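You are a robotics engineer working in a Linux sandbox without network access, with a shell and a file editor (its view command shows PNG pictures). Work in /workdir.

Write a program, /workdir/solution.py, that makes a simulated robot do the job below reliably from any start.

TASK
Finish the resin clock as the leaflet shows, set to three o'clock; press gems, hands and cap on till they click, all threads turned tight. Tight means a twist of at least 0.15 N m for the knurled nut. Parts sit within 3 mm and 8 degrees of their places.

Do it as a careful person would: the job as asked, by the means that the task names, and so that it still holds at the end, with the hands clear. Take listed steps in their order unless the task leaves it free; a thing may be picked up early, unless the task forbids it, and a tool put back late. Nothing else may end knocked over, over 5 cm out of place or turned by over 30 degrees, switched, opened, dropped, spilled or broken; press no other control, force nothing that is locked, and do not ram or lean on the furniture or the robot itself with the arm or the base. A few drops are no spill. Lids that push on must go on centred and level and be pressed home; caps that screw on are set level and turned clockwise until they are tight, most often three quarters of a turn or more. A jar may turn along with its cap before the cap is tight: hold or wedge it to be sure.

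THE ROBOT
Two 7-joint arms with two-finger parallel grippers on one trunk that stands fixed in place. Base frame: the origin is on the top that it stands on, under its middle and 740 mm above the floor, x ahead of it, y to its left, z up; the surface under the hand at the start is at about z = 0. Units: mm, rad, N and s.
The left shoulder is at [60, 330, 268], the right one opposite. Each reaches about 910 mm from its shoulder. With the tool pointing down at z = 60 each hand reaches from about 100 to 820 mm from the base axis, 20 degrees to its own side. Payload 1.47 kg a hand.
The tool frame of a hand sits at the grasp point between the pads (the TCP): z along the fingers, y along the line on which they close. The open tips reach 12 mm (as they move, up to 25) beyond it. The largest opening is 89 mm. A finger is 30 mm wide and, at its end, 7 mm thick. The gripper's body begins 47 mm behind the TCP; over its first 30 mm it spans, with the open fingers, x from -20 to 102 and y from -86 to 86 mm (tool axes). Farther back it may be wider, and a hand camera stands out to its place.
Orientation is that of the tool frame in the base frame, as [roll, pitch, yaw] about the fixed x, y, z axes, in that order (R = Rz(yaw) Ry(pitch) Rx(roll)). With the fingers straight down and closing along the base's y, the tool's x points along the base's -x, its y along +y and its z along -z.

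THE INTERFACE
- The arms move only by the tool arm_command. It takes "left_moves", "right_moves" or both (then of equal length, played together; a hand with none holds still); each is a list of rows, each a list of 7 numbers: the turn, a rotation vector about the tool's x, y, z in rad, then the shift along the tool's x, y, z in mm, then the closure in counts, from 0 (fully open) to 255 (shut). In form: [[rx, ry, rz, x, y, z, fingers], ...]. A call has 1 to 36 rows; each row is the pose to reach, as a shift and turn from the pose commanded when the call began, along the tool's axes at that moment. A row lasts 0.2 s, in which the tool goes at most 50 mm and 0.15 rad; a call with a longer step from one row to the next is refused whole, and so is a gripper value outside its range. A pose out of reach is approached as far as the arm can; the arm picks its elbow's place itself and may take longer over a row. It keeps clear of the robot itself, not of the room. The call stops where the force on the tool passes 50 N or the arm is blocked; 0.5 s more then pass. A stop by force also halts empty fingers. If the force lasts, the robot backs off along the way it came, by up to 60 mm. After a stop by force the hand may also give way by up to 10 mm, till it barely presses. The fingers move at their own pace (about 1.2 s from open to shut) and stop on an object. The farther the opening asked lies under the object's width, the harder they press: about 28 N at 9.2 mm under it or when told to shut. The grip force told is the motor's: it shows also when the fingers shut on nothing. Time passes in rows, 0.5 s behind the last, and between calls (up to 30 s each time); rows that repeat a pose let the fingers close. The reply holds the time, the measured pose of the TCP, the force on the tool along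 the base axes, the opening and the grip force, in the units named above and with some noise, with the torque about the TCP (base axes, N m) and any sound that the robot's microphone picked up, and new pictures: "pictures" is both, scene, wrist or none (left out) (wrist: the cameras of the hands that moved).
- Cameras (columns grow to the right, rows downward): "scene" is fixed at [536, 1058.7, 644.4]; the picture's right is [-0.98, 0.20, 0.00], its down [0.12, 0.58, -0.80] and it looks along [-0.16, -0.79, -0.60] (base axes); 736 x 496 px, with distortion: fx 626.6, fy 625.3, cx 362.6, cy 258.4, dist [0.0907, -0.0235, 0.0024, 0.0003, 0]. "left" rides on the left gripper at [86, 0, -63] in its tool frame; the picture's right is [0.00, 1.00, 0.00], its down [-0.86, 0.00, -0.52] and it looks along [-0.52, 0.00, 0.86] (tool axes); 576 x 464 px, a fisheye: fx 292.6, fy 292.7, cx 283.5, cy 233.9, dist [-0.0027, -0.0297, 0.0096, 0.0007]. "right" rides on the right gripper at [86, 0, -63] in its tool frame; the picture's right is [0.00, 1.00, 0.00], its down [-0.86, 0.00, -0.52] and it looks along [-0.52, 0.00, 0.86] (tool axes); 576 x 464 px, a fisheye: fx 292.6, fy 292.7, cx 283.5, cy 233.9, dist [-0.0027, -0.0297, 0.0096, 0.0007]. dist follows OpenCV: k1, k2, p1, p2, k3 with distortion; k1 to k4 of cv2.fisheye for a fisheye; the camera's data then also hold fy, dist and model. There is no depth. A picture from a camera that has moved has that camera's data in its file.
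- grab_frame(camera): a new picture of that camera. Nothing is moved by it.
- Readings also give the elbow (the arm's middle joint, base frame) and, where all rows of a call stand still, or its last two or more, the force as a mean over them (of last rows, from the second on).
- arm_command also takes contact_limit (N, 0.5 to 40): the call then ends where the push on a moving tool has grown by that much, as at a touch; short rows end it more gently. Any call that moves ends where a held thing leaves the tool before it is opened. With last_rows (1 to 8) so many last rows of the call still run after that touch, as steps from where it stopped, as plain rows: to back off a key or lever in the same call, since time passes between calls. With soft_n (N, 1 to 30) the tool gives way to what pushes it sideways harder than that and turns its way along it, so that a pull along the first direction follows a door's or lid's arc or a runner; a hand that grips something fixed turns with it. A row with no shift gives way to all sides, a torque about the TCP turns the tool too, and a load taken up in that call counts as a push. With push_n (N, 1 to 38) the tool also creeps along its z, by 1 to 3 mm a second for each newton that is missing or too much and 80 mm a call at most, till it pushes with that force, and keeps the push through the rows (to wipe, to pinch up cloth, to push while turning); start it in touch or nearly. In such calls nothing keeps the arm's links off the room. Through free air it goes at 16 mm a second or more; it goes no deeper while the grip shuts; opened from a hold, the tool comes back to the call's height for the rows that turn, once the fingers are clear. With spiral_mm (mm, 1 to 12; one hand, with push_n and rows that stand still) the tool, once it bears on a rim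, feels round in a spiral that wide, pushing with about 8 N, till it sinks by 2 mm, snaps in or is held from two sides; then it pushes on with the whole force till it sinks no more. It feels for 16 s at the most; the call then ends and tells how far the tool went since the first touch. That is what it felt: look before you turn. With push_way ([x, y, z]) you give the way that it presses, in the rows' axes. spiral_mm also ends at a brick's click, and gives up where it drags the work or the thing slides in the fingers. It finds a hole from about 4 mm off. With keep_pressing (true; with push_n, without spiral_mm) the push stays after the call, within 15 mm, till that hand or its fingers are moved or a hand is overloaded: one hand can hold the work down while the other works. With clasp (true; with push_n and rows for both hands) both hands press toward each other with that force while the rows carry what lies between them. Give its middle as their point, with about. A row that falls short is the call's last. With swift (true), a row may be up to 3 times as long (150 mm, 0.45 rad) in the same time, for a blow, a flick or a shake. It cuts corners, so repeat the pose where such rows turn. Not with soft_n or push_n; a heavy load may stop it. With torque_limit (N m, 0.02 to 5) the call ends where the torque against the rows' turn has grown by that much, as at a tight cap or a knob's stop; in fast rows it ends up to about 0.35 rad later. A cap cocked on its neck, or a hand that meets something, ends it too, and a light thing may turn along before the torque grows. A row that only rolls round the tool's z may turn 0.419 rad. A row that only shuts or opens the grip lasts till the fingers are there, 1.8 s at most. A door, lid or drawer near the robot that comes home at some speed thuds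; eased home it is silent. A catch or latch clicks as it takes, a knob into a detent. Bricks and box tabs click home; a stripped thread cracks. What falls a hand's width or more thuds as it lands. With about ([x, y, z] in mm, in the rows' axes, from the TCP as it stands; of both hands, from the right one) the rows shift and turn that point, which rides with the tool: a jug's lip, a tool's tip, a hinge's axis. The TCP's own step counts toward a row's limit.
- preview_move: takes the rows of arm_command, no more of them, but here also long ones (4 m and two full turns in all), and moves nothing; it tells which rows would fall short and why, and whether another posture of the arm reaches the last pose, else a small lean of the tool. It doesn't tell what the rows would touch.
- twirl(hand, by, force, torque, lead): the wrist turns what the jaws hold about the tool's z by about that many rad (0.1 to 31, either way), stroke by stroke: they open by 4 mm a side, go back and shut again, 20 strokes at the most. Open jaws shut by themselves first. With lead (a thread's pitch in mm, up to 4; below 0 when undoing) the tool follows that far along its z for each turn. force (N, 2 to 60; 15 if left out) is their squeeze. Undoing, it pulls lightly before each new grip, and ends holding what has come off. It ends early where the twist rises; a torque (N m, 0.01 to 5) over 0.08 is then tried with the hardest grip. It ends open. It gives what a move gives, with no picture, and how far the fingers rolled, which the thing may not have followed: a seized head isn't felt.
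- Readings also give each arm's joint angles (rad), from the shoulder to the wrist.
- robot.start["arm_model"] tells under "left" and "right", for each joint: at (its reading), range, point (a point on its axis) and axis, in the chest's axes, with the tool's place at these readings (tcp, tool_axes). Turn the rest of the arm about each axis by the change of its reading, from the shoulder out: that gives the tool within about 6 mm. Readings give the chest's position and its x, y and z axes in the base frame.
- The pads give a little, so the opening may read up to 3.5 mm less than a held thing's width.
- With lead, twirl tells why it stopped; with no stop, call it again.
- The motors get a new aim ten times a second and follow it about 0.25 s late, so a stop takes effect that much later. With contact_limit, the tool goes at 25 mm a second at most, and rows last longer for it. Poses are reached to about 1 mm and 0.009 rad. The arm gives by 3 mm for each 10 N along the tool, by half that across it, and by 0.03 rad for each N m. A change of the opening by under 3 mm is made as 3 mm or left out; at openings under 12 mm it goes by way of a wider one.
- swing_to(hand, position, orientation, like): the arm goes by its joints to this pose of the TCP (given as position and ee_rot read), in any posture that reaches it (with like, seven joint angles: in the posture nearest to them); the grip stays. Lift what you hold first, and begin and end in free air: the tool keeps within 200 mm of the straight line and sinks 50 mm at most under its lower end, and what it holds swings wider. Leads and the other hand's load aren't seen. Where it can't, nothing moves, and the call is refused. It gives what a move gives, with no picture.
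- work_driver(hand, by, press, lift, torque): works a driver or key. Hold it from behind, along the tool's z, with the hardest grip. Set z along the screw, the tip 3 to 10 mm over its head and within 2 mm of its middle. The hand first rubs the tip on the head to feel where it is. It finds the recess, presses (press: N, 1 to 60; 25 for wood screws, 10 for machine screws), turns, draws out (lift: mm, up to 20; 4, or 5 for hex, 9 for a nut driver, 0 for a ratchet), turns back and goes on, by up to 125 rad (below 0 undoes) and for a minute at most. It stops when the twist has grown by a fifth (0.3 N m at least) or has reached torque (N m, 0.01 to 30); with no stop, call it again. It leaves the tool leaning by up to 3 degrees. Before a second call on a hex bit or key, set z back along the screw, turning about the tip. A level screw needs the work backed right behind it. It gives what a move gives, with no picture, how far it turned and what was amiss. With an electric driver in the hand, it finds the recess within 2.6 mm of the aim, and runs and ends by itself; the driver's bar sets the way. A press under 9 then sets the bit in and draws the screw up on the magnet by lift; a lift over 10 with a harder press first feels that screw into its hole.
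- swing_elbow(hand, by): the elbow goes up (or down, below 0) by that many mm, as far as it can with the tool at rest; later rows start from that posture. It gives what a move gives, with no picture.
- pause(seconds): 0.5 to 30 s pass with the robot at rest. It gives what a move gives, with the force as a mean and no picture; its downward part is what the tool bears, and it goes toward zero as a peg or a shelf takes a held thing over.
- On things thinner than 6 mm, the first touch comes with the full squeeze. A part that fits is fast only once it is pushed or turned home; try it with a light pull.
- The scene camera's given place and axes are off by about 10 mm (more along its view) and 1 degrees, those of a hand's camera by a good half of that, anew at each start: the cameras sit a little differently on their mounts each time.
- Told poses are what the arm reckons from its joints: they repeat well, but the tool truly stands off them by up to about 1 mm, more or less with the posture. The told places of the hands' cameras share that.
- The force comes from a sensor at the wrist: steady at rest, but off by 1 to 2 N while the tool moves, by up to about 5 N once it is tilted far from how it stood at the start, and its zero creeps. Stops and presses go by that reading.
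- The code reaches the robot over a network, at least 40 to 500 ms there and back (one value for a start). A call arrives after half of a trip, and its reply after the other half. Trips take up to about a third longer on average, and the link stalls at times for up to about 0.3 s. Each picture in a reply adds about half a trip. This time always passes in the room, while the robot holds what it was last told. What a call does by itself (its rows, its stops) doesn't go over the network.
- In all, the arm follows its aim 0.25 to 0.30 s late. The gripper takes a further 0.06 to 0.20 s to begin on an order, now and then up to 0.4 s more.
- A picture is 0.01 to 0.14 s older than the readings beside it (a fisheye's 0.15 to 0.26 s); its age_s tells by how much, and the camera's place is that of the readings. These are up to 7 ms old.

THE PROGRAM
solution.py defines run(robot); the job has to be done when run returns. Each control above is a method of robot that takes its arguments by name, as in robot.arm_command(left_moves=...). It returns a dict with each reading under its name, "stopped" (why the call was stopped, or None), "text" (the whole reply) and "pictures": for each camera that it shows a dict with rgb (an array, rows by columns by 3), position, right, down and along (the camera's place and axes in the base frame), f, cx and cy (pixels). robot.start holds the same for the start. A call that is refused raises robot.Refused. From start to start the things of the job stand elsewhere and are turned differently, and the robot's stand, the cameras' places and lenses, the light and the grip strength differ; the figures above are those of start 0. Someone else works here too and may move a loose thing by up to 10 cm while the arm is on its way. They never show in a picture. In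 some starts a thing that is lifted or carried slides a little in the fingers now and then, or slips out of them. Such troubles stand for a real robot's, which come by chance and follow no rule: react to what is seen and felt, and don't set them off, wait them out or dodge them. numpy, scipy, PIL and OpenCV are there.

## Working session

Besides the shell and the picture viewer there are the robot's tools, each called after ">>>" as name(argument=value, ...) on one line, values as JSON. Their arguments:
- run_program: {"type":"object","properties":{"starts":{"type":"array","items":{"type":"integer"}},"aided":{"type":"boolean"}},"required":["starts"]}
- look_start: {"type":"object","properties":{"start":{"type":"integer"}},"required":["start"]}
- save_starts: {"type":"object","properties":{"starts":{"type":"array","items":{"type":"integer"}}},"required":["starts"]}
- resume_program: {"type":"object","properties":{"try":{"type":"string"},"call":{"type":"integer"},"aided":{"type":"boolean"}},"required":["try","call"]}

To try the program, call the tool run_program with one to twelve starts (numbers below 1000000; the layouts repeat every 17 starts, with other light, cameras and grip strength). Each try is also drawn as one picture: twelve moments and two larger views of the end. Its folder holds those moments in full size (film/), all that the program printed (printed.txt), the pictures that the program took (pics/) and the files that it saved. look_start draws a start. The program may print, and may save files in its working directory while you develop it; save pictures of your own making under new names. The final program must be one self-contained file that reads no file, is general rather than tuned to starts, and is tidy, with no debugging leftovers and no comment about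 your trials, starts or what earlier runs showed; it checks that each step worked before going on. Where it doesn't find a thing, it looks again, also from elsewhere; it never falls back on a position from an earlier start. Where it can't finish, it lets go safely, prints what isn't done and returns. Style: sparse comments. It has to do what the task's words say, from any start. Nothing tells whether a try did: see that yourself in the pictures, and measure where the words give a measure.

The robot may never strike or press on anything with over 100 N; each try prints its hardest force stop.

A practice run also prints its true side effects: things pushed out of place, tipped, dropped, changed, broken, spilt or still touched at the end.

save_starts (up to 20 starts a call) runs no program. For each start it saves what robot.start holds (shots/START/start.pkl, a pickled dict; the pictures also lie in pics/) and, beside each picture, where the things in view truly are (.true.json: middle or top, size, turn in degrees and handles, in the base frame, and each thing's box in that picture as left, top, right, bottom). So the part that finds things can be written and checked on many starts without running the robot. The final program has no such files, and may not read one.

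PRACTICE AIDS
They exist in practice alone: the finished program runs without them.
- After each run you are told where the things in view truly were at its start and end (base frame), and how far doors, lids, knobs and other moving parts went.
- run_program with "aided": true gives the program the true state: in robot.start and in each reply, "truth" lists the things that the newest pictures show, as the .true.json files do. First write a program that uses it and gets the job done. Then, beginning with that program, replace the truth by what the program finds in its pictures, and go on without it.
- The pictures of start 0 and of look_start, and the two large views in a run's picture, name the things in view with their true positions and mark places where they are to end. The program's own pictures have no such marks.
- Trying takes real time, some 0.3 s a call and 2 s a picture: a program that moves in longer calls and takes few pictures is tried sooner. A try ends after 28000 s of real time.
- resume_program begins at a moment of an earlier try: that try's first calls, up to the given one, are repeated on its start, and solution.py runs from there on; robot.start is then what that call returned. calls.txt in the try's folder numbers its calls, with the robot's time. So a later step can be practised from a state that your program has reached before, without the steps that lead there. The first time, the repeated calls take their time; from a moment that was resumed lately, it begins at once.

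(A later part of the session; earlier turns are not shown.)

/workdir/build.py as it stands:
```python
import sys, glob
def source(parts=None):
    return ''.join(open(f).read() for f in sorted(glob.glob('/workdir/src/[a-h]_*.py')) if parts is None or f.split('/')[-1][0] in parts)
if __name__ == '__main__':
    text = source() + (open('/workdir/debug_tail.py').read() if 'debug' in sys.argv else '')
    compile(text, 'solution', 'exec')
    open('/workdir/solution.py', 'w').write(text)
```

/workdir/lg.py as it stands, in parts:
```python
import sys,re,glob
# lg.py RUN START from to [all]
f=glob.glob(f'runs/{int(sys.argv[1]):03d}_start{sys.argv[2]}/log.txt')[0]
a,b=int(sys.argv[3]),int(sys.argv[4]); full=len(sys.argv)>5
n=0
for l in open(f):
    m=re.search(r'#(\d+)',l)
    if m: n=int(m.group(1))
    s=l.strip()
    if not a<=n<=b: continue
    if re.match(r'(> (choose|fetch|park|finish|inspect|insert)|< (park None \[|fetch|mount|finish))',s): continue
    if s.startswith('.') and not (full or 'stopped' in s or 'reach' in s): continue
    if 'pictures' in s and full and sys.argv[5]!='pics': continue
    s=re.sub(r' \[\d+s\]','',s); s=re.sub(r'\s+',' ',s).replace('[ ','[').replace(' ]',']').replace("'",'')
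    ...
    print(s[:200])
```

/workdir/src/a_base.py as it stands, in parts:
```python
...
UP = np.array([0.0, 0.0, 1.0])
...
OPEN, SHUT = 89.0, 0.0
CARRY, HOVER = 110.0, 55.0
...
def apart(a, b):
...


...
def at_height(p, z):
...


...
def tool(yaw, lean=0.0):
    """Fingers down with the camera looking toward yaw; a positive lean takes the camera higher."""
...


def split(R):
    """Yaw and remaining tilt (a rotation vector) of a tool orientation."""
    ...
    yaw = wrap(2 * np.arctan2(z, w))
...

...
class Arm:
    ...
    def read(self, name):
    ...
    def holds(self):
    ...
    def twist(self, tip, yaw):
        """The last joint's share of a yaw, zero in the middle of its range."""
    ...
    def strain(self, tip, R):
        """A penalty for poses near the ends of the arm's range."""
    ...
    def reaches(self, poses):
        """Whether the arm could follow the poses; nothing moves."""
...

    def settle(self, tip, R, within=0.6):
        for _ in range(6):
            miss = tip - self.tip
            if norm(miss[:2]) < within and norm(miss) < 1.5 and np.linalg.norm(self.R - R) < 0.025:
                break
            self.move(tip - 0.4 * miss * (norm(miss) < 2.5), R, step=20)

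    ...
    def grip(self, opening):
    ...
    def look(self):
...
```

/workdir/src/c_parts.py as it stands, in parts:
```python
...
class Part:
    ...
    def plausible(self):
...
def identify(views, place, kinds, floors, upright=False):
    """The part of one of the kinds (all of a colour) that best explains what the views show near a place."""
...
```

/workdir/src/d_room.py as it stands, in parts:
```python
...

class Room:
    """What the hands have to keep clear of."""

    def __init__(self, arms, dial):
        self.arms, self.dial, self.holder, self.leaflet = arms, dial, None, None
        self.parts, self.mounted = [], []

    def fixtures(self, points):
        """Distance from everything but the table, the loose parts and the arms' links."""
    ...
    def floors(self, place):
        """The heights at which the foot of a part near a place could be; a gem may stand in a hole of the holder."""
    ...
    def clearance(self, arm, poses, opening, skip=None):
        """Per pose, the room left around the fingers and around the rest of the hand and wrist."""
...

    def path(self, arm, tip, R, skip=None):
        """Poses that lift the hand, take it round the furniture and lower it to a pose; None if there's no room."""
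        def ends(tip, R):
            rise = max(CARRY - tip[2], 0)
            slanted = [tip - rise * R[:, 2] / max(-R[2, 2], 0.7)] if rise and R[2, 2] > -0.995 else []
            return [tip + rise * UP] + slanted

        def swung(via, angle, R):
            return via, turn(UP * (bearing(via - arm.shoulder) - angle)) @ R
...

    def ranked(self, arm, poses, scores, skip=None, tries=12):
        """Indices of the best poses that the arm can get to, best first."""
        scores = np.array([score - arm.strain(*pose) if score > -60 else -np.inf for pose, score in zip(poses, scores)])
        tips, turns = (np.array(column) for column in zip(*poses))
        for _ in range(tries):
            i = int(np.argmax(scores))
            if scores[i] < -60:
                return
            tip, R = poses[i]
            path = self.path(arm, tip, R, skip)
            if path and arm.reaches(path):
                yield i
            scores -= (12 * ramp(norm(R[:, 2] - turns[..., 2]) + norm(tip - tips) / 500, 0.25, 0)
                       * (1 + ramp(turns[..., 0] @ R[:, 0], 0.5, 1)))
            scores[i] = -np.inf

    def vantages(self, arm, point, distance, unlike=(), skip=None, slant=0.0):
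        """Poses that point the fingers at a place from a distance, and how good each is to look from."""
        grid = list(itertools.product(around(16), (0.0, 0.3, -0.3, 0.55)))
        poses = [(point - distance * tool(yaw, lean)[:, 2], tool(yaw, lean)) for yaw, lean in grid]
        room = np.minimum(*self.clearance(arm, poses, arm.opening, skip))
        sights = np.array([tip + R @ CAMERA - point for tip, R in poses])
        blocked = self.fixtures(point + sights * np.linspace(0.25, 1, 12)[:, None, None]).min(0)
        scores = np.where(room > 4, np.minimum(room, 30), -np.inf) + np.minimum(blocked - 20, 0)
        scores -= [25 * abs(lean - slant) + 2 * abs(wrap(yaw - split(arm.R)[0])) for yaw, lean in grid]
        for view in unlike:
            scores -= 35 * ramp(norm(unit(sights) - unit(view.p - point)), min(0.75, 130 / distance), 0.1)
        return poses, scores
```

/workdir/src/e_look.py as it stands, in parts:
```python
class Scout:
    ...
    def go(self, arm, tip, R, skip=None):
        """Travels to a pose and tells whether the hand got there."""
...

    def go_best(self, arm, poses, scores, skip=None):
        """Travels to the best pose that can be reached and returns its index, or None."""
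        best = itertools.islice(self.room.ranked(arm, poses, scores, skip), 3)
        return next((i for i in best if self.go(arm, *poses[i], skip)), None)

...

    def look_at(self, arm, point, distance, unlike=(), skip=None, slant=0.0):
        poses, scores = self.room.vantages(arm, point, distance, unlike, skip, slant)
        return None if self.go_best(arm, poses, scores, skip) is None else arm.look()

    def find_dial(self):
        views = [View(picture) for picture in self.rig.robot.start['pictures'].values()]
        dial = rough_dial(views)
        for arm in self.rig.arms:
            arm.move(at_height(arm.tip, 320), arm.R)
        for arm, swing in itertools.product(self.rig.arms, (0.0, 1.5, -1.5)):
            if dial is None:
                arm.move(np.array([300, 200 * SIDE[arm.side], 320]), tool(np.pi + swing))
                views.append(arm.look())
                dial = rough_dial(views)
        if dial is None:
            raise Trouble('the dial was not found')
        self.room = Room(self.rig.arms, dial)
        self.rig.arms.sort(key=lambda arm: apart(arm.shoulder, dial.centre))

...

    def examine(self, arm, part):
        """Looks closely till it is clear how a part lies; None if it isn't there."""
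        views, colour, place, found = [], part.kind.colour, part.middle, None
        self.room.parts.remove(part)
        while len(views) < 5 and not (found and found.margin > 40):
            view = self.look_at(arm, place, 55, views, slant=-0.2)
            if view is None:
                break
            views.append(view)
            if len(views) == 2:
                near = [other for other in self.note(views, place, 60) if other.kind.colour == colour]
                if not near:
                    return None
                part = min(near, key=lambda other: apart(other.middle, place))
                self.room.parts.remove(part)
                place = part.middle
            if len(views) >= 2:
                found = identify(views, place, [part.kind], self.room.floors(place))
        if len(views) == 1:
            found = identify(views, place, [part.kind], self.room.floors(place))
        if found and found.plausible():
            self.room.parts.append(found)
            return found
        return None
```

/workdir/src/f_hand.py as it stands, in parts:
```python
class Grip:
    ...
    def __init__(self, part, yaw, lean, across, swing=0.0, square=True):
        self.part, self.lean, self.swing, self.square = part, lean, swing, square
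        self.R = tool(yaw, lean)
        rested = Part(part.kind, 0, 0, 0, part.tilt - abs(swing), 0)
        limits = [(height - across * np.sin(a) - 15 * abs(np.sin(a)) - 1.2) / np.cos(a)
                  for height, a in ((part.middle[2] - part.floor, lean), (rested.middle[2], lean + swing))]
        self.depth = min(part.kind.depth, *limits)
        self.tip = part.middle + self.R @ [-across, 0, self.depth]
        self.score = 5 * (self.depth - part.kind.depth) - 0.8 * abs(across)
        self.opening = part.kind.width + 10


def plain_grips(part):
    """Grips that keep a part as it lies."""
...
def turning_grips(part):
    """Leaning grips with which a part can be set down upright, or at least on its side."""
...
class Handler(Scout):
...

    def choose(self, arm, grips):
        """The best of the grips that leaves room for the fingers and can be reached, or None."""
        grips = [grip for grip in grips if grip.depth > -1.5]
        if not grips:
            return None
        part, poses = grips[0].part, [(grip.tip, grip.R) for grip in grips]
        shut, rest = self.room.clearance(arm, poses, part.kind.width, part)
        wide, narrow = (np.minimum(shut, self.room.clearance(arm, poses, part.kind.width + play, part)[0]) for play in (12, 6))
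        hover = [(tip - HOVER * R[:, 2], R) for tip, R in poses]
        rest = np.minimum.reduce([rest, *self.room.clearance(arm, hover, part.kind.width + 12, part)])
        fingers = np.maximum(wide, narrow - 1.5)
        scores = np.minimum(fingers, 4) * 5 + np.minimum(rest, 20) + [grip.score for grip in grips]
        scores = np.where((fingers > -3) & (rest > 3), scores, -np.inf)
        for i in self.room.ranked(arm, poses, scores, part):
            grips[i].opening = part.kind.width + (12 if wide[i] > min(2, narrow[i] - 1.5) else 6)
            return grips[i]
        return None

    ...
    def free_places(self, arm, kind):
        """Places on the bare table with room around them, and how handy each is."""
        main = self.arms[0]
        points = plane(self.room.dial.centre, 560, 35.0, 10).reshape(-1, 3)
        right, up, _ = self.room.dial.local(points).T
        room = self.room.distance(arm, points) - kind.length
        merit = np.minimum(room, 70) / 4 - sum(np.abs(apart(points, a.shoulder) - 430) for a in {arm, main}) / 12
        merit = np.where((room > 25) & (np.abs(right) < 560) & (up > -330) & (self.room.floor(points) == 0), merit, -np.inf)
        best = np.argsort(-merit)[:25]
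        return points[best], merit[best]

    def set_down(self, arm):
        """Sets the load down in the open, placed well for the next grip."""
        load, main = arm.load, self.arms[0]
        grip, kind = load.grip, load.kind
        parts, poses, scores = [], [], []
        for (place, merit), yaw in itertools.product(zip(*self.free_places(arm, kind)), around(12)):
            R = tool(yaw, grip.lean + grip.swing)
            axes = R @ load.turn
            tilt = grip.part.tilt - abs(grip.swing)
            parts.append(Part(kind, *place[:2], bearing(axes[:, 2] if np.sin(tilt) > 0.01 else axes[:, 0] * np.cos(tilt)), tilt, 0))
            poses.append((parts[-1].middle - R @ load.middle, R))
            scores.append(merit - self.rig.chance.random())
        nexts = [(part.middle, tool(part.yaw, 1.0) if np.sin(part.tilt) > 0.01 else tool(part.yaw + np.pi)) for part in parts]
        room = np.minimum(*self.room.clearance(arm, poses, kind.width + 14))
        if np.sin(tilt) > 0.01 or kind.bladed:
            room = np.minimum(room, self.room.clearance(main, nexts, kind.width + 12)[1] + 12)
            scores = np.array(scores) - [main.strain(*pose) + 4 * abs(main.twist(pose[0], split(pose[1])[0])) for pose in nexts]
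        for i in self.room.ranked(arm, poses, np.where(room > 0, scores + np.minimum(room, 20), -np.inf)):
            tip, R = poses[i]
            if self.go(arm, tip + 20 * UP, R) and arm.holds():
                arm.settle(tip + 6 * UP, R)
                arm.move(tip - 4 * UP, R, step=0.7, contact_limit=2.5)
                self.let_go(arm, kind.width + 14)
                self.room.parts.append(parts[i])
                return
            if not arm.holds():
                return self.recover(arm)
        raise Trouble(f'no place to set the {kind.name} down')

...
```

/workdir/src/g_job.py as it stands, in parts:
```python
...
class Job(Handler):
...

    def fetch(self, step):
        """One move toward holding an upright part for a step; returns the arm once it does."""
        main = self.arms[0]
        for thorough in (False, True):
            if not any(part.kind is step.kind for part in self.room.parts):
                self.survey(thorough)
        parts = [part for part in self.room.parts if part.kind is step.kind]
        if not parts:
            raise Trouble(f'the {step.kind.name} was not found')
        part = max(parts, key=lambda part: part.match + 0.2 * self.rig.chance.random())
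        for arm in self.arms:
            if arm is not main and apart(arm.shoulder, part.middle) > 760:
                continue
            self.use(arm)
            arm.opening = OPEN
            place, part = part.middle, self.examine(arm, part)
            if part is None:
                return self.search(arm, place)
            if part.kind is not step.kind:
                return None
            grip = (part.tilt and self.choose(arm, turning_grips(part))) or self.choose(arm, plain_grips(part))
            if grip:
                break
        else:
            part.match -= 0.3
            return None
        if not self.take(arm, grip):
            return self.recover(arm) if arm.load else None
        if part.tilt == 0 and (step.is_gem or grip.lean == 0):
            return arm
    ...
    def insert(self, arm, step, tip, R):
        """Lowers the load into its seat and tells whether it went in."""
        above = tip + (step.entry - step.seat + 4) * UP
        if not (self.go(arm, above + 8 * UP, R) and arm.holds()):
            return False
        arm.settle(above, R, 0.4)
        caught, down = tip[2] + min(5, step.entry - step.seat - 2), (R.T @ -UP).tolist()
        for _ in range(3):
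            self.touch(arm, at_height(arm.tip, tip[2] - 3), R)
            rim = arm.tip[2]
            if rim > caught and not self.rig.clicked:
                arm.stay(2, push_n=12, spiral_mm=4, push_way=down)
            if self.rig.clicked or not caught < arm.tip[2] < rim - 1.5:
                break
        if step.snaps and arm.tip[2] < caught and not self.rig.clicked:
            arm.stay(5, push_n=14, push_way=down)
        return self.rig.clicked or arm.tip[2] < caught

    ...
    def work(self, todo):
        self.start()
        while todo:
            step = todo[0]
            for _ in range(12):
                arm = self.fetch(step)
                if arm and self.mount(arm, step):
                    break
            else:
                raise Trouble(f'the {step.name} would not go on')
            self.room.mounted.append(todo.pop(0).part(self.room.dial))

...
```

```bash
cd /workdir; cat > ed.py <<'E'
def sub(f,a,b):
    import glob
    f=glob.glob(f'/workdir/src/{f}_*.py')[0] if len(f)==1 else f
    s=open(f).read(); assert s.count(a)==1,(f,a,s.count(a)); open(f,'w').write(s.replace(a,b))
E
python3 - <<'E'
from ed import sub
sub('a','def settle(self, tip, R, within=0.6):','def settle(self, tip, R, within=0.8):')
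sub('d','''    def ranked(self, arm, poses, scores, skip=None, tries=12):
        """Indices of the best poses that the arm can get to, best first."""''','''    def ranked(self, arm, poses, scores, skip=None, entries=None):
        """Indices of the best poses that the arm can get to, each by way of its entry pose; best first."""''')
sub('d','for _ in range(tries):','for _ in range(14):')
sub('d','''            path = self.path(arm, tip, R, skip)
            if path and arm.reaches(path):''','''            path = self.path(arm, *(entries or poses)[i], skip)
            if path and arm.reaches(path + [poses[i]]):''')
sub('d','''    def path(self, arm''','''    def access(self, arm, poses, opening, skip=None):
        """Per pose, the room left around the hand there and on the way in along the fingers."""
        hover = hovering(poses)
        lifted = [(at_height(tip, max(tip[2], CARRY)), R) for tip, R in hover]
        return np.minimum.reduce([self.clearance(arm, poses, opening, skip)[1],
                                  *self.clearance(arm, hover, opening, skip), *self.clearance(arm, lifted, opening, skip)])

    def path(self, arm''')
sub('d','''class Room:''','''def hovering(poses):
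    return [(tip - HOVER * R[:, 2], R) for tip, R in poses]


class Room:''')
sub('e','''    def examine(self, arm, part):
        """Looks closely till it is clear how a part lies; None if it isn't there."""
        views, colour, place, found = [], part.kind.colour, part.middle, None
''','''    def examine(self, arm, part, first):
        """Adds close views to a first one till it is clear how a part lies; None if it isn't there."""
        views, colour, place, found = [first], part.kind.colour, part.middle, None
''')
sub('e','''            if len(views) >= 2:
                found = identify(views, place, [part.kind], self.room.floors(place))
        if len(views) == 1:
            found = identify(views, place, [part.kind], self.room.floors(place))
        if found and found.plausible():''','''            found = identify(views, place, [part.kind], self.room.floors(place))
        found = found or identify(views, place, [part.kind], self.room.floors(place))
        if found.plausible():''')
sub('e','view = self.look_at(arm, place, 55, views, slant=-0.2)','view = self.look_closely(arm, place, views)')
sub('e','''    def find_dial(self):''','''    def look_closely(self, arm, point, unlike=()):
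        arm.opening = OPEN
        return self.look_at(arm, point, 55, unlike, slant=-0.2) or self.look_at(arm, point, 110, unlike)

    def find_dial(self):''')
sub('e','''    def look_at(self, arm, point, distance, unlike=(), skip=None, slant=0.0):
        poses, scores = self.room.vantages(arm, point, distance, unlike, skip, slant)
        return None if self.go_best(arm, poses, scores, skip) is None else arm.look()''','''    def look_at(self, arm, point, distance, unlike=(), slant=0.0):
        poses, scores = self.room.vantages(arm, point, distance, unlike, slant)
        return None if self.go_best(arm, poses, scores) is None else arm.look()''')
sub('e','''    def go_best(self, arm, poses, scores, skip=None):''','''    def go_best(self, arm, poses, scores):''')
sub('e','''self.room.ranked(arm, poses, scores, skip), 3)''','''self.room.ranked(arm, poses, scores), 3)''')
sub('e','''self.go(arm, *poses[i], skip)), None)''','''self.go(arm, *poses[i])), None)''')
sub('d','def vantages(self, arm, point, distance, unlike=(), skip=None, slant=0.0):','def vantages(self, arm, point, distance, unlike, slant):')
sub('d','room = np.minimum(*self.clearance(arm, poses, arm.opening, skip))','room = np.minimum(*self.clearance(arm, poses, arm.opening))')
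sub('f','''        limits = [(height - across * np.sin(a) - 15 * abs(np.sin(a)) - 1.2) / np.cos(a)
                  for height, a in ((part.middle[2] - part.floor, lean), (rested.middle[2], lean + swing))]
''','''        fall = 3.0 if swing and rested.tilt else 0.0
        limits = [(height - across * np.sin(a) - 15 * abs(np.sin(a)) - 1.2) / np.cos(a)
                  for height, a in ((part.middle[2] - part.floor, lean), (rested.middle[2] + fall, lean + swing))]
''')
sub('f','''    def choose(self, arm, grips):
        """The best of the grips that leaves room for the fingers and can be reached, or None."""''','''    def choose(self, arm, grips, variety=0):
        """The best of the grips that leaves room for the fingers and can be reached, or None."""''')
sub('f','''        shut, rest = self.room.clearance(arm, poses, part.kind.width, part)
        wide, narrow = (np.minimum(shut, self.room.clearance(arm, poses, part.kind.width + play, part)[0]) for play in (12, 6))
        hover = [(tip - HOVER * R[:, 2], R) for tip, R in poses]
        rest = np.minimum.reduce([rest, *self.room.clearance(arm, hover, part.kind.width + 12, part)])
        fingers = np.maximum(wide, narrow - 1.5)
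        scores = np.minimum(fingers, 4) * 5 + np.minimum(rest, 20) + [grip.score for grip in grips]
        scores = np.where((fingers > -3) & (rest > 3), scores, -np.inf)
        for i in self.room.ranked(arm, poses, scores, part):
''','''        shut, narrow, wide = np.minimum.accumulate([self.room.clearance(arm, poses, part.kind.width + play, part)[0]
                                                    for play in (0, 6, 12)])
        arm.opening = part.kind.width + 12
        fingers, rest = np.maximum(wide, narrow - 1.5), self.room.access(arm, poses, arm.opening, part)
        scores = np.minimum(fingers, 4) * 5 + np.minimum(rest, 20) + [grip.score for grip in grips]
        scores = np.where((fingers > -3) & (rest > 3), scores + variety * self.rig.chance.random(len(grips)), -np.inf)
        for i in self.room.ranked(arm, poses, scores, part, hovering(poses)):
''')
sub('f','shut, narrow, wide =','_, narrow, wide =')
sub('f','''        nexts = [(part.middle, tool(part.yaw, 1.0) if np.sin(part.tilt) > 0.01 else tool(part.yaw + np.pi)) for part in parts]
        room = np.minimum(*self.room.clearance(arm, poses, kind.width + 14))
        if np.sin(tilt) > 0.01 or kind.bladed:
            room = np.minimum(room, self.room.clearance(main, nexts, kind.width + 12)[1] + 12)
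            scores = np.array(scores) - [main.strain(*pose) + 4 * abs(main.twist(pose[0], split(pose[1])[0])) for pose in nexts]
        for i in self.room.ranked(arm, poses, np.where(room > 0, scores + np.minimum(room, 20), -np.inf)):
            tip, R = poses[i]
            if self.go(arm, tip + 20 * UP, R) and arm.holds():''','''        room = np.minimum(self.room.clearance(arm, poses, kind.width + 14)[0], self.room.access(arm, poses, kind.width + 14))
        if tilt or kind.bladed:
            nexts = [(part.middle + 25 * UP, tool(part.yaw, 1.05) if tilt else tool(part.yaw + np.pi)) for part in parts]
            room = np.minimum(room, self.room.access(main, nexts, kind.width + 12) - 15)
            scores = np.array(scores) - [main.strain(tip, R) + 4 * abs(main.twist(tip, split(R)[0])) for tip, R in nexts]
        entries = [(tip + 20 * UP, R) for tip, R in poses]
        for i in self.room.ranked(arm, poses, np.where(room > 0, scores + np.minimum(room, 20), -np.inf), None, entries):
            tip, R = poses[i]
            if self.go(arm, *entries[i]) and arm.holds():''')
sub('f','sum(np.abs(apart(points, a.shoulder) - 430) for a in {arm, main}) / 12','sum(np.abs(apart(points, a.shoulder) - 490) for a in {arm, main}) / 12')
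sub('f','best = np.argsort(-merit)[:25]','best = np.argsort(-merit)[:40]')
sub('g','''    def fetch(self, step):''','''    def fetch(self, step, attempt):''')
sub('g','''            arm.opening = OPEN
            place, part = part.middle, self.examine(arm, part)
''','''            view = self.look_closely(arm, part.middle)
            if view is None:
                continue
            place, part = part.middle, self.examine(arm, part, view)
''')
sub('g','''            grip = (part.tilt and self.choose(arm, turning_grips(part))) or self.choose(arm, plain_grips(part))
''','''            grip = (part.tilt and attempt % 5 < 4 and self.choose(arm, turning_grips(part), attempt)
                    or self.choose(arm, plain_grips(part), attempt))
''')
sub('g','''            for _ in range(12):
                arm = self.fetch(step)''','''            for attempt in range(14):
                arm = self.fetch(step, attempt)''')
sub('g','arm.settle(above, R, 0.4)\n        caught','arm.settle(above, R, 0.5)\n        caught')
sub('g','arm.settle(above, R, 0.4)\n','arm.settle(above, R, 0.9 if step.straddle == SHUT else 0.6)\n')
E
python3 build.py debug
```

```text
(no output)
```

>>> run_program(starts=[12,0,6,13,4,2], aided=true)

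```text
start 12: the program ran to its end; ended at 2452 s after 1230 calls; force stops 0; side effects: none; picture: runs/025_start12/film.png
truly, at the start (base frame, mm): pink rosette middle [477.0, -366.0, 4.0], turned 74.0 degrees; red gem middle [136.0, -163.0, 11.0], turned -23.0 degrees; red gem middle [284.0, 53.0, 11.0], turned -152.0 degrees; black gem middle [234.0, -403.0, 11.0], turned 77.0 degrees; orange gem middle [186.0, 80.0, 11.0], turned -149.0 degrees; black gem middle [268.0, 156.0, 11.0], turned 146.0 degrees; green gem middle [373.0, -458.0, 11.0], turned 15.0 degrees; green gem middle [366.0, 3.0, 11.0], turned 134.0 degrees; black gem middle [177.0, -320.0, 11.0], turned 7.0 degrees; purple gem middle [243.0, 83.0, 11.0], turned 133.0 degrees; purple gem middle [251.0, 15.0, 11.0], turned -2.0 degrees; black gem middle [315.0, -18.0, 11.0], turned -26.0 degrees; knurled nut middle [530.0, -298.0, 5.0], turned 158.0 degrees; hour hand middle [651.0, -342.0, 5.0], turned -19.0 degrees; minute hand middle [324.0, -553.0, 5.0], turned -121.0 degrees; spindle cap middle [549.0, -410.0, 7.0], turned -123.0 degrees
truly, at the end (base frame, mm): pink rosette middle [375.0, -219.0, 36.0], turned 46.0 degrees; red gem middle [466.0, -246.0, 35.0], turned 99.0 degrees; red gem middle [467.0, -197.0, 35.0], turned -64.0 degrees; black gem middle [444.0, -154.0, 35.0], turned -89.0 degrees; orange gem middle [348.0, -310.0, 35.0], turned 150.0 degrees; orange gem middle [397.0, -311.0, 35.0], turned 86.0 degrees; black gem middle [310.0, -150.0, 35.0], turned 7.0 degrees; green gem middle [284.0, -192.0, 35.0], turned -149.0 degrees; green gem middle [283.0, -241.0, 35.0], turned -45.0 degrees; black gem middle [306.0, -284.0, 35.0], turned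 50.0 degrees; purple gem middle [353.0, -127.0, 35.0], turned -128.0 degrees; purple gem middle [402.0, -128.0, 35.0], turned 59.0 degrees; black gem middle [440.0, -288.0, 35.0], turned 152.0 degrees; knurled nut middle [375.0, -219.0, 44.0], turned 63.0 degrees; hour hand middle [392.0, -236.0, 56.0], turned -45.0 degrees; minute hand middle [400.0, -193.0, 65.0], turned -43.0 degrees
events press+ press+ press+ press+ press+ set_down mount press+ press+ press+ press+ press+ insert- search recover mount press+ insert- search recover mount take- survey take- survey take- survey take- survey take- survey take- survey take- survey set_down search recover set_down press+ calls 953 2156s

start 0: the program ran to its end; ended at 1558 s after 679 calls; force stops 0; side effects: none; picture: runs/025_start0/film.png
truly, at the start (base frame, mm): pink rosette middle [119.0, 124.0, 4.0], turned 130.0 degrees; red gem middle [254.0, 310.0, 11.0], turned 5.0 degrees; red gem middle [739.0, 336.0, 11.0], turned 1.0 degrees; black gem middle [750.0, 211.0, 11.0], turned 57.0 degrees; orange gem middle [741.0, 281.0, 11.0], turned -9.0 degrees; orange gem middle [455.0, 501.0, 11.0], turned -150.0 degrees; black gem middle [651.0, 558.0, 11.0], turned -73.0 degrees; green gem middle [479.0, 343.0, 9.0], turned -178.0 degrees; green gem middle [684.0, 194.0, 11.0], turned -11.0 degrees; black gem middle [398.0, 429.0, 11.0], turned 122.0 degrees; purple gem middle [604.0, 160.0, 11.0], turned 66.0 degrees; purple gem middle [626.0, 209.0, 11.0], turned -168.0 degrees; black gem middle [548.0, 110.0, 11.0], turned -149.0 degrees; knurled nut middle [356.0, -21.0, 5.0], turned -36.0 degrees; hour hand middle [199.0, 129.0, 5.0], turned 134.0 degrees; minute hand middle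 [189.0, -88.0, 5.0], turned -3.0 degrees
truly, at the end (base frame, mm): pink rosette middle [416.0, 192.0, 36.0], turned 180.0 degrees; red gem middle [391.0, 100.0, 35.0], turned -26.0 degrees; red gem middle [441.0, 99.0, 35.0], turned 106.0 degrees; black gem middle [349.0, 125.0, 35.0], turned -48.0 degrees; orange gem middle [325.0, 168.0, 35.0], turned 95.0 degrees; orange gem middle [325.0, 217.0, 35.0], turned -106.0 degrees; black gem middle [350.0, 259.0, 35.0], turned 31.0 degrees; green gem middle [442.0, 283.0, 35.0], turned 9.0 degrees; green gem middle [393.0, 283.0, 35.0], turned -101.0 degrees; black gem middle [483.0, 124.0, 35.0], turned -149.0 degrees; purple gem middle [508.0, 166.0, 35.0], turned -69.0 degrees; purple gem middle [509.0, 215.0, 35.0], turned -34.0 degrees; black gem middle [485.0, 258.0, 35.0], turned -107.0 degrees; knurled nut middle [417.0, 191.0, 46.0], turned -77.0 degrees; hour hand middle [199.0, 129.0, 5.0], turned 134.0 degrees; minute hand middle [189.0, -88.0, 5.0], turned -3.0 degrees
Stopped: the nut is on but not fast or not straight. Not done: nut, hour hand at 3, minute hand at 12, cap.
events set_down press+ press+ set_down set_down mount press+ press+ press+ press+ set_down set_down calls 556 1447s

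start 6: the program ran to its end; ended at 1523 s after 756 calls; force stops 0; side effects: none; picture: runs/025_start6/film.png
truly, at the start (base frame, mm): pink rosette middle [454.0, -386.0, 4.0], turned -63.0 degrees; red gem middle [165.0, 38.0, 11.0], turned 106.0 degrees; red gem middle [461.0, 153.0, 11.0], turned 39.0 degrees; black gem middle [204.0, 1.0, 11.0], turned 100.0 degrees; orange gem middle [204.0, 134.0, 11.0], turned -24.0 degrees; orange gem middle [199.0, -64.0, 11.0], turned -126.0 degrees; black gem middle [391.0, 253.0, 11.0], turned -78.0 degrees; green gem middle [162.0, -128.0, 11.0], turned -64.0 degrees; green gem middle [506.0, 102.0, 11.0], turned 122.0 degrees; black gem middle [442.0, 15.0, 11.0], turned 168.0 degrees; purple gem middle [458.0, 81.0, 9.0], turned -86.0 degrees; purple gem middle [574.0, 184.0, 11.0], turned -75.0 degrees; black gem middle [155.0, -19.0, 11.0], turned -166.0 degrees; knurled nut middle [163.0, -230.0, 5.0], turned -78.0 degrees; hour hand middle [348.0, -435.0, 5.0], turned 166.0 degrees; minute hand middle [260.0, -393.0, 5.0], turned 134.0 degrees
truly, at the end (base frame, mm): pink rosette middle [359.0, -171.0, 36.0], turned 89.0 degrees; red gem middle [405.0, -254.0, 35.0], turned 180.0 degrees; red gem middle [441.0, -220.0, 35.0], turned -127.0 degrees; black gem middle [363.0, -75.0, 35.0], turned -52.0 degrees; orange gem middle [276.0, -215.0, 35.0], turned -176.0 degrees; orange gem middle [310.0, -251.0, 35.0], turned 67.0 degrees; black gem middle [357.0, -265.0, 35.0], turned 115.0 degrees; green gem middle [279.0, -120.0, 35.0], turned 160.0 degrees; green gem middle [315.0, -86.0, 35.0], turned -40.0 degrees; black gem middle [455.0, -173.0, 35.0], turned 1.0 degrees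; purple gem middle [444.0, -125.0, 35.0], turned -18.0 degrees; purple gem middle [410.0, -89.0, 35.0], turned -122.0 degrees; black gem middle [265.0, -167.0, 35.0], turned -63.0 degrees; knurled nut middle [360.0, -170.0, 44.0], turned -113.0 degrees; hour hand middle [360.0, -194.0, 56.0], turned -90.0 degrees; minute hand middle [396.0, -170.0, 65.0], turned -91.0 degrees
events press+ press+ press+ press+ set_down press+ set_down set_down set_down press+ set_down press+ calls 603 1300s

start 13: the program ran to its end; ended at 774 s after 442 calls; force stops 0; side effects: clock gem is still touched; picture: runs/025_start13/film.png
truly, at the start (base frame, mm): pink rosette middle [165.0, 12.0, 4.0], turned -163.0 degrees; red gem middle [703.0, 314.0, 11.0], turned -98.0 degrees; red gem middle [366.0, 368.0, 11.0], turned 60.0 degrees; black gem middle [253.0, 391.0, 11.0], turned 102.0 degrees; orange gem middle [473.0, 421.0, 11.0], turned -4.0 degrees; orange gem middle [620.0, 277.0, 8.0], turned 115.0 degrees; black gem middle [605.0, 228.0, 11.0], turned -154.0 degrees; green gem middle [653.0, 303.0, 11.0], turned -4.0 degrees; green gem middle [791.0, 398.0, 11.0], turned -17.0 degrees; black gem middle [602.0, 549.0, 11.0], turned 56.0 degrees; purple gem middle [401.0, 409.0, 11.0], turned 66.0 degrees; purple gem middle [368.0, 497.0, 11.0], turned 45.0 degrees; black gem middle [337.0, 400.0, 11.0], turned 179.0 degrees; knurled nut middle [265.0, 99.0, 5.0], turned -116.0 degrees; hour hand middle [37.0, 170.0, 5.0], turned -92.0 degrees; minute hand middle [283.0, 5.0, 5.0], turned 21.0 degrees
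truly, at the end (base frame, mm): pink rosette middle [165.0, 12.0, 4.0], turned -163.0 degrees; red gem middle [394.0, 99.0, 35.0], turned 8.0 degrees; red gem middle [443.0, 99.0, 35.0], turned 164.0 degrees; black gem middle [485.0, 124.0, 35.0], turned 56.0 degrees; orange gem middle [455.0, 607.0, 9.0], turned 30.0 degrees; orange gem middle [621.0, 281.0, 200.0], turned 116.0 degrees; black gem middle [485.0, 258.0, 35.0], turned 129.0 degrees; green gem middle [653.0, 303.0, 11.0], turned -4.0 degrees; green gem middle [791.0, 398.0, 11.0], turned -17.0 degrees; black gem middle [351.0, 124.0, 35.0], turned 145.0 degrees; purple gem middle [401.0, 409.0, 11.0], turned 66.0 degrees; purple gem middle [368.0, 497.0, 11.0], turned 45.0 degrees; black gem middle [351.0, 258.0, 35.0], turned -77.0 degrees; knurled nut middle [265.0, 99.0, 5.0], turned -116.0 degrees; hour hand middle [37.0, 170.0, 5.0], turned -92.0 degrees; minute hand middle [283.0, 5.0, 5.0], turned 21.0 degrees
Stopped: no place to set the orange gem down. Not done: orange gem at 4, orange gem at 5, purple gem at 10, purple gem at 11, green gem at 7, green gem at 8, rosette, nut, hour hand at 3, minute hand at 12, cap.
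events press+ set_down set_down press+ press+ take- set_down calls 302 672s

start 4: the program ran to its end; ended at 226 s after 78 calls; force stops 0; side effects: none; picture: runs/025_start4/film.png
truly, at the start (base frame, mm): pink rosette middle [557.0, -257.0, 4.0], turned 118.0 degrees; red gem middle [84.0, -31.0, 11.0], turned -152.0 degrees; red gem middle [257.0, 90.0, 11.0], turned -46.0 degrees; black gem middle [453.0, 7.0, 11.0], turned -26.0 degrees; orange gem middle [133.0, 160.0, 11.0], turned 79.0 degrees; orange gem middle [299.0, -10.0, 9.0], turned 45.0 degrees; black gem middle [280.0, 126.0, 11.0], turned 99.0 degrees; green gem middle [138.0, -109.0, 11.0], turned -140.0 degrees; green gem middle [95.0, 203.0, 11.0], turned -127.0 degrees; black gem middle [238.0, -258.0, 11.0], turned -140.0 degrees; purple gem middle [59.0, -78.0, 11.0], turned -143.0 degrees; purple gem middle [41.0, 134.0, 11.0], turned 32.0 degrees; black gem middle [336.0, 57.0, 11.0], turned 1.0 degrees; knurled nut middle [549.0, -336.0, 5.0], turned 21.0 degrees; hour hand middle [644.0, -261.0, 5.0], turned 134.0 degrees; minute hand middle [569.0, -161.0, 5.0], turned -45.0 degrees
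truly, at the end (base frame, mm): pink rosette middle [557.0, -257.0, 4.0], turned 118.0 degrees; red gem middle [84.0, -31.0, 11.0], turned -152.0 degrees; red gem middle [257.0, 90.0, 11.0], turned -46.0 degrees; black gem middle [453.0, 7.0, 11.0], turned -26.0 degrees; orange gem middle [133.0, 160.0, 11.0], turned 79.0 degrees; orange gem middle [299.0, -10.0, 9.0], turned 45.0 degrees; black gem middle [280.0, 126.0, 11.0], turned 99.0 degrees; green gem middle [138.0, -109.0, 11.0], turned -140.0 degrees; green gem middle [95.0, 203.0, 11.0], turned -127.0 degrees; black gem middle [238.0, -258.0, 11.0], turned -140.0 degrees; purple gem middle [59.0, -78.0, 11.0], turned -143.0 degrees; purple gem middle [41.0, 134.0, 11.0], turned 32.0 degrees; black gem middle [336.0, 57.0, 11.0], turned 1.0 degrees; knurled nut middle [549.0, -336.0, 5.0], turned 21.0 degrees; hour hand middle [644.0, -261.0, 5.0], turned 134.0 degrees; minute hand middle [569.0, -161.0, 5.0], turned -45.0 degrees
Stopped: no place to rest the right hand. Not done: black gem at 12, black gem at 3, black gem at 6, black gem at 9, red gem at 1, red gem at 2, orange gem at 4, orange gem at 5, purple gem at 10, purple gem at 11, green gem at 7, green gem at 8, rosette, nut, hour hand at 3, minute hand at 12, cap.
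events  calls 64 215s

start 2: the program ran to its end; ended at 901 s after 492 calls; force stops 0; side effects: none; picture: runs/025_start2/film.png
truly, at the start (base frame, mm): pink rosette middle [118.0, -183.0, 4.0], turned 52.0 degrees; red gem middle [465.0, -105.0, 11.0], turned 35.0 degrees; red gem middle [482.0, -29.0, 11.0], turned 106.0 degrees; black gem middle [504.0, 54.0, 11.0], turned 112.0 degrees; orange gem middle [199.0, -264.0, 11.0], turned -66.0 degrees; orange gem middle [366.0, -126.0, 11.0], turned 134.0 degrees; black gem middle [464.0, -39.0, 11.0], turned -133.0 degrees; green gem middle [534.0, -49.0, 11.0], turned 174.0 degrees; green gem middle [231.0, -33.0, 11.0], turned -83.0 degrees; black gem middle [402.0, 167.0, 11.0], turned -146.0 degrees; purple gem middle [197.0, -176.0, 11.0], turned 4.0 degrees; purple gem middle [145.0, -90.0, 11.0], turned -35.0 degrees; black gem middle [179.0, 6.0, 11.0], turned -26.0 degrees; knurled nut middle [173.0, -338.0, 5.0], turned -24.0 degrees; hour hand middle [359.0, -481.0, 5.0], turned -87.0 degrees; minute hand middle [446.0, -572.0, 5.0], turned -93.0 degrees
truly, at the end (base frame, mm): pink rosette middle [118.0, -183.0, 4.0], turned 52.0 degrees; red gem middle [465.0, -105.0, 11.0], turned 35.0 degrees; red gem middle [482.0, -29.0, 11.0], turned 106.0 degrees; black gem middle [371.0, -441.0, 9.0], turned 45.0 degrees; orange gem middle [199.0, -264.0, 11.0], turned -66.0 degrees; orange gem middle [366.0, -126.0, 11.0], turned 134.0 degrees; black gem middle [266.0, -270.0, 35.0], turned -90.0 degrees; green gem middle [534.0, -49.0, 11.0], turned 174.0 degrees; green gem middle [231.0, -33.0, 11.0], turned -83.0 degrees; black gem middle [361.0, -365.0, 35.0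], turned 33.0 degrees; purple gem middle [197.0, -176.0, 11.0], turned 4.0 degrees; purple gem middle [145.0, -90.0, 11.0], turned -35.0 degrees; black gem middle [456.0, -270.0, 35.0], turned 49.0 degrees; knurled nut middle [173.0, -338.0, 5.0], turned -24.0 degrees; hour hand middle [359.0, -481.0, 5.0], turned -87.0 degrees; minute hand middle [446.0, -572.0, 5.0], turned -93.0 degrees
Stopped: the black gem was not found. Not done: black gem at 9, red gem at 1, red gem at 2, orange gem at 4, orange gem at 5, purple gem at 10, purple gem at 11, green gem at 7, green gem at 8, rosette, nut, hour hand at 3, minute hand at 12, cap.
events press+ press+ take- search recover set_down set_down search recover mount survey set_down set_down survey survey calls 364 794s
```

```bash
cd /workdir; L=runs/025_start0/log.txt; n=$(grep "> mount.*nut" $L | grep -o '#[0-9]*' | tr -d '#'); python3 lg.py 25 0 $((n-8)) $((n+20)) all | cut -c1-230; echo; grep -n "set_down\|< mount None" $L | cut -c1-60 | tr '\n' ';'
```

```text
. #519 1134 l [356.4 -21.3 83.7] F [0.2 0.6 -0.8] g 35.7
. #520 1135 l [355.7 -21.7 58.5] F [-0.2 0.8 -0.9] g 35.7
. #522 1138 l {contact_limit: 8} [355.8 -20.6 18.9] F [-0.3 0.5 -1.] g 35.7
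. #523 1139 l [356.6 -22.1 20.] F [-0.2 0.9 -1.1] g 35.7
. #524 1140 l [356.9 -20.9 19.2] F [0.1 0.5 -1.1] g 35.7
. #525 1143 l {contact_limit: 5} [356.1 -21.8 2.9] F [-0.5 0.4 -1.2] g 35.7
. #526 1144 l [356.1 -21.8 2.9] F [-0.2 0.7 -1.] g 23.6
. #527 1146 l [355.4 -21.5 28.3] F [-0.5 0.5 -1.1] g 23.6
< take True
> mount #527 l nut
. #528 1151 l [409. 163.6 108.8] F [-0.6 0.5 -1.] g 23.6
. #529 1152 l [418. 191.8 91.3] F [0. 0.5 -1.3] g 23.6
. #530 1153 l [417. 190.8 83.4] F [-0.2 0.5 -1.1] g 23.6
. #531 1158 l {contact_limit: 4.0} [417.4 190.4 51.] F [0. 1.1 -1.3] g 23.6
. #532 1160 l {contact_limit: 4.0} [416.5 191.3 47.3] F [-0.5 1.1 -0.7] g 23.6 TOUCH
< insert True
> tighten #532 l
. #533 1200 l twirl {by: 12.566370614359172, torque: 0.25, lead: 0.75} [415. 191.8 47.7] F [-0.1 0.2 -0.7] g 35.3 fingers rolled: 12.566
. #534 1201 l [416.3 191.7 47.7] F [-0.1 0.5 -1.] g 35.3
. #535 1251 l twirl {by: 12.566370614359172, torque: 0.25, lead: 0.75} [416.8 191.5 48.1] F [0. 0.9 -0.7] g 34.6 fingers rolled: 12.566
. #536 1308 l twirl {by: 12.566370614359172, torque: 0.25, lead: 0.75} [417.8 191. 51.4] F [-0.3 0.3 -0.7] g 12.9 fingers rolled: 12.566
. #537 1309 l [417.1 191.3 52.3] F [-0.2 0.5 -0.5] g 12.9
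. #538 1358 l twirl {by: 12.566370614359172, torque: 0.25, lead: 0.75} [416. 191. 51.6] F [-0.4 0.6 -0.7] g 12.9 fingers rolled: 12.566
. #539 1408 l twirl {by: 12.566370614359172, torque: 0.25, lead: 0.75} [416.4 191.6 50.8] F [-0.2 0.6 -0.8] g 12.9 fingers rolled: 12.566
. #540 1409 l [416.4 191.4 50.9] F [-0.2 0.6 -1.3] g 12.9
. #541 1435 l twirl {by: 12.566370614359172, torque: 0.25, lead: 0.75} [416.3 191.6 50.6] F [0. 0.3 -0.9] g 12.9 fingers rolled: 2.985 stopped: it turns too hard, or the strokes slip, at about 0.10 N 
. #542 1482 l twirl {by: 12.566370614359172, torque: 0.25, lead: 0.75} [416.7 191.1 50.8] F [-0.3 0.5 -1.] g 12.9 fingers rolled: 8.744 stopped: it turns too hard, or the strokes slip, at about 0.12 N
. #543 1543 l twirl {by: 12.566370614359172, torque: 0.25, lead: 0.75} [416.2 191.2 51.] F [-0.1 0.8 -1.7] g 12.9 fingers rolled: 12.217
< tighten False
. #544 1544 l [416.1 191.2 51.] F [-0.1 0.5 -1.6] g 36.1
. #545 1546 l [415.6 191.6 81.2] F [-0.6 0.6 -1.5] g 36.1
. #546 1547 l [417.6 190.4 118.8] F [-0.2 0.3 -1.6] g 36.1
< inspect <nut [413.2 190.5 49.] yaw 315 tilt 0 fl 44 m 0.52 s 209 mg 0>
truth [(pink rosette, [416.0, 192.0, 36.0], 180.0, 0), (knurled nut, [417.0, 191.0, 46.0], -77.0, 0)]

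113:  > set_down #72 l;120:  < set_down None [224s];311:  > set_down #181 l;320:  < set_down None [428s];346:  > set_down #201 l;354:  < set_down None [470s];355:< mount None [470s];799:  > set_down #443 l;807:  < set_down None [869s];834:  > set_down #465 l;841:  < set_down None [902s];
```

```bash
cd /workdir; python3 lg.py 25 4 1 64 all | cut -c1-200 | head -50
```

```text
. #1 1 l [383.2 79.8 319.6] F [-0.1 -0.1 0.] g 88.7
. #2 3 r [405.1 -298.7 319.9] F [-0.1 0. -0.1] g 88.7
> calibrate #2 l
. #3 9 r [208.1 -613.5 320.5] F [-0.1 0. -0.1] g 88.7
. #4 14 r [208.2 -613.5 319.7] F [-0.1 -0.3 -0.2] g 88.7
. #5 18 r [-120.7 -545.9 299.] F [0.1 -0.1 0.] g 88.7
. #6 20 r swing_elbow {by: 200} [-119.7 -546.4 299.7] F [0. 0.1 0.] g 88.7
. #7 26 l [374.1 -50.6 296.3] F [-0.2 0.1 0.3] g 88.7
. #8 30 l [369.2 -137.2 280.3] F [-0.1 0.1 0.1] g 88.7
. #10 34 l [417.3 -187.8 140.] F [-0.2 0.1 0.] g 88.7
. #12 39 l [318.9 -86.7 140.1] F [0. 0. -0.1] g 88.7
. #14 45 l [417.9 -186.9 139.6] F [-0.1 0.3 0.1] g 88.7
. #16 50 l [319.6 -87.7 139.3] F [-0.1 0. 0.2] g 88.7
< calibrate 
> calibrate #17 r
. #18 55 l [239.6 115.3 300.5] F [0. 0.1 0.] g 88.7
. #19 57 l swing_elbow {by: 200} [240. 115.4 300.5] F [-0.2 -0.1 -0.1] g 88.7
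. #20 63 r [295.3 -457.8 294.9] F [0. 0. -0.1] g 88.7
. #21 66 r [374. -148.1 279.8] F [0.1 -0.1 0.] g 88.7
. #23 70 r [422.9 -196.8 139.3] F [0.2 0.1 -0.1] g 88.7
. #25 76 r [324.9 -99.2 140.] F [0.2 -0.1 -0.1] g 88.7
. #27 81 r [424.2 -198.1 139.8] F [0.3 0.3 -0.2] g 88.7
. #29 86 r [324.4 -99.1 139.9] F [0.2 0. 0.] g 88.7
< calibrate 
> survey #30
. #31 94 r [415.1 -285. 183.5] F [0.3 0.1 0.] g 88.7
. #32 100 r [504.4 -471.5 228.] F [0.3 0. 0.] g 88.7
. #33 101 r [508.3 -481.5 229.7] F [0.1 0.2 0.1] g 88.7
. #35 109 r [509.7 -479.9 230.8] F [0.1 0. 0.1] g 88.7
. #36 110 r [507.9 -481.8 229.2] F [0.2 0.1 0.2] g 88.7
. #38 115 r [692. -295. 229.8] F [0.4 -0.1 0.1] g 88.7
. #40 121 r [692.4 -364.8 219.8] F [0.3 -0.1 0.2] g 88.7
. #42 127 r [255.4 -284.8 230.3] F [0.4 -0.3 0.5] g 88.7
. #44 134 r [371.1 -256.8 230.1] F [0.3 0. 0.2] g 88.7
. #45 137 r [254.7 -285.3 230.5] F [0.4 0. 0.2] g 88.7
. #47 145 r [359. 44.4 206.3] F [0. -0.3 -0.1] g 88.7
. #48 146 r [351. 123.1 196.1] F [-0.1 -0.1 0.] g 88.7
. #50 150 r [350. 123. 195.9] F [0. -0.1 0.2] g 88.7
. #52 158 r [374.4 -148.2 220.5] F [0.3 -0.3 0.4] g 88.7
. #53 163 r [374.5 -148.8 220.] F [0.3 -0.2 0.2] g 88.7
. #54 166 r [81.8 -56. 220.4] F [0.4 -0.2 0.2] g 88.7
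. #56 171 r [101.7 -7.7 219.5] F [-0.7 -1.2 -0.3] g 88.7
< survey None
<rosette [557. -257.5 4.] yaw 27 tilt 0 fl 0 m 0.92 s 1542 mg inf>
<black gem [279.2 125.7 12.5] yaw 0 tilt 0 fl 0 m 0.89 s 328 mg 895>
<black gem [335.5 56.5 12.5] yaw 0 tilt 0 fl 0 m 0.92 s 295 mg 1281>
<nut [548.9 -335.8 4.5] yaw 0 tilt 0 fl 0 m 0.79 s 500 mg 784>
<green gem [137.8 -109.3 12.5] yaw 0 tilt 0 fl 0 m 0.87 s 322 mg inf>
<red gem [83.2 -31.8 12.5] yaw 0 tilt 0 fl 0 m 0.85 s 362 mg inf>
<minute hand [541.7 -186. 4.5] yaw 44 tilt 0 fl 0 m 0.77 s 671 mg 538>
```

```bash
cd /workdir; python3 lg.py 25 4 56 64 all | cut -c1-200 | tail -24; sed -n '/#533/,/#536/p' runs/025_start0/log.txt | head -1; ls runs/025_start0/pics | tail -4; grep -c . runs/025_start0/calls.txt; python3 lg.py 25 0 185 201 all
```

```text
<black gem [335.5 56.5 12.5] yaw 0 tilt 0 fl 0 m 0.92 s 295 mg 1281>
<nut [548.9 -335.8 4.5] yaw 0 tilt 0 fl 0 m 0.79 s 500 mg 784>
<green gem [137.8 -109.3 12.5] yaw 0 tilt 0 fl 0 m 0.87 s 322 mg inf>
<red gem [83.2 -31.8 12.5] yaw 0 tilt 0 fl 0 m 0.85 s 362 mg inf>
<minute hand [541.7 -186. 4.5] yaw 44 tilt 0 fl 0 m 0.77 s 671 mg 538>
<red gem [255.6 89.4 12.5] yaw 0 tilt 0 fl 0 m 0.91 s 378 mg inf>
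<purple gem [57.8 -78.1 12.5] yaw 0 tilt 0 fl 0 m 0.79 s 329 mg inf>
<black gem [452.5 7.8 12.5] yaw 0 tilt 0 fl 0 m 0.93 s 260 mg 453>
<black gem [237.4 -257.5 12.5] yaw 0 tilt 0 fl 0 m 0.93 s 328 mg 1193>
<orange gem [298.5 -12.4 12.5] yaw 0 tilt 0 fl 0 m 0.74 s 264 mg inf>
<purple gem [39.5 133.2 12.5] yaw 0 tilt 0 fl 0 m 0.78 s 385 mg inf>
<hour hand [658.9 -278.5 4.5] yaw 133 tilt 0 fl 0 m 0.77 s 514 mg 557>
<green gem [94.5 202.2 12.5] yaw 0 tilt 0 fl 0 m 0.74 s 252 mg inf>
<orange gem [132.3 159.8 12.5] yaw 0 tilt 0 fl 0 m 0.63 s 188 mg inf>
<cap [566.4 -423.8 6.] yaw 0 tilt 0 fl 0 m 0.65 s 170 mg 1071>
. #58 206 r [374. -148.1 220.7] F [0.4 0.2 0.3] g 88.7
. #59 212 r [374.2 -148.8 219.7] F [0.2 -0.3 0.] g 88.7
. #60 215 r [335.9 126.2 105.1] F [-0.1 -0.1 0.3] g 88.7
> examine #61 r <black gem [279.2 125.7 12.5] yaw 0 tilt 0 fl 0 m 0.89 s 328 mg 895>
. #62 218 r [308.6 125.6 59.7] F [0.5 -0.2 0.4] g 88.7
< examine <black gem [279.2 126. 12.5] yaw 0 tilt 0 fl 0 m 0.93 s 341 mg 63>
truth [(black gem, [280.0, 126.0, 11.0], 99.0, 0)]
< choose None
. #64 226 r [308.8 125.4 199.5] F [0.2 0.1 0.3] g 34.0
    . #533 1200 l twirl {'by': 12.566370614359172, 'torque': 0.25, 'lead': 0.75} [415.  191.8  47.7] F [-0.1  0.2 -0.7] g 35.3 fingers rolled: 12.566
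734_left.json
734_left.png
737_left.json
737_left.png
679
. #185 470 l [100.2 -160.4 20.7] F [-0.5 0.7 -0.8] g 22.0
. #186 471 l [101.6 -160.7 20.5] F [-0.7 0.4 -0.8] g 22.0
. #187 474 l {contact_limit: 2.5} [101.3 -160.5 16.4] F [-0.8 0.2 -0.2] g 22.0 TOUCH
. #188 475 l [101.1 -161.6 16.2] F [-0.4 0.5 -0.8] g 35.7
. #189 476 l [114. -138.7 30.7] F [-0.5 0.2 -0.8] g 35.7
< set_down None
. #190 480 l [113.7 -131.9 59.4] F [-0.4 1. -0.8] g 88.5
> examine #191 l <black gem [102.3 -158.9 12.5] yaw 240 tilt 0 fl 0 m 0.00 s 0 mg 0>
. #192 483 l [113. -132.5 59.1] F [-0.2 0.8 -1.] g 88.5
. #194 490 l [103.2 -160.1 122.9] F [-0.1 0.6 -1.] g 88.5
< examine <black gem [104.1 -159. 12.5] yaw 0 tilt 0 fl 0 m 0.88 s 300 mg 126>
truth [(black gem, [104.0, -160.0, 11.0], 13.0, 0)]
< choose <grip black gem yaw 165 lean 0.00 swing 0.00 depth 2.0 tip [96.3 -157. 10.5] open 34>
> take #195 l <grip black gem yaw 165 lean 0.00 swing 0.00 depth 2.0 tip [96.3 -157. 10.5] open 34>
. #196 495 l [96.8 -156.8 65.] F [-0.2 0.3 -1.7] g 33.8
. #198 498 l {contact_limit: 8} [96.4 -156.8 26.5] F [-0.1 0.7 -1.4] g 33.8
. #199 501 l {contact_limit: 5} [96.1 -157.5 10.7] F [0.2 0.4 -1.] g 33.8
. #200 502 l [96. -157.6 10.8] F [-0.1 0.6 -0.8] g 21.7
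. #201 504 l [95.5 -157.6 35.5] F [0.1 0.4 -1.] g 21.7
< take True
> mount #201 l black gem at 9
> set_down #201 l
```

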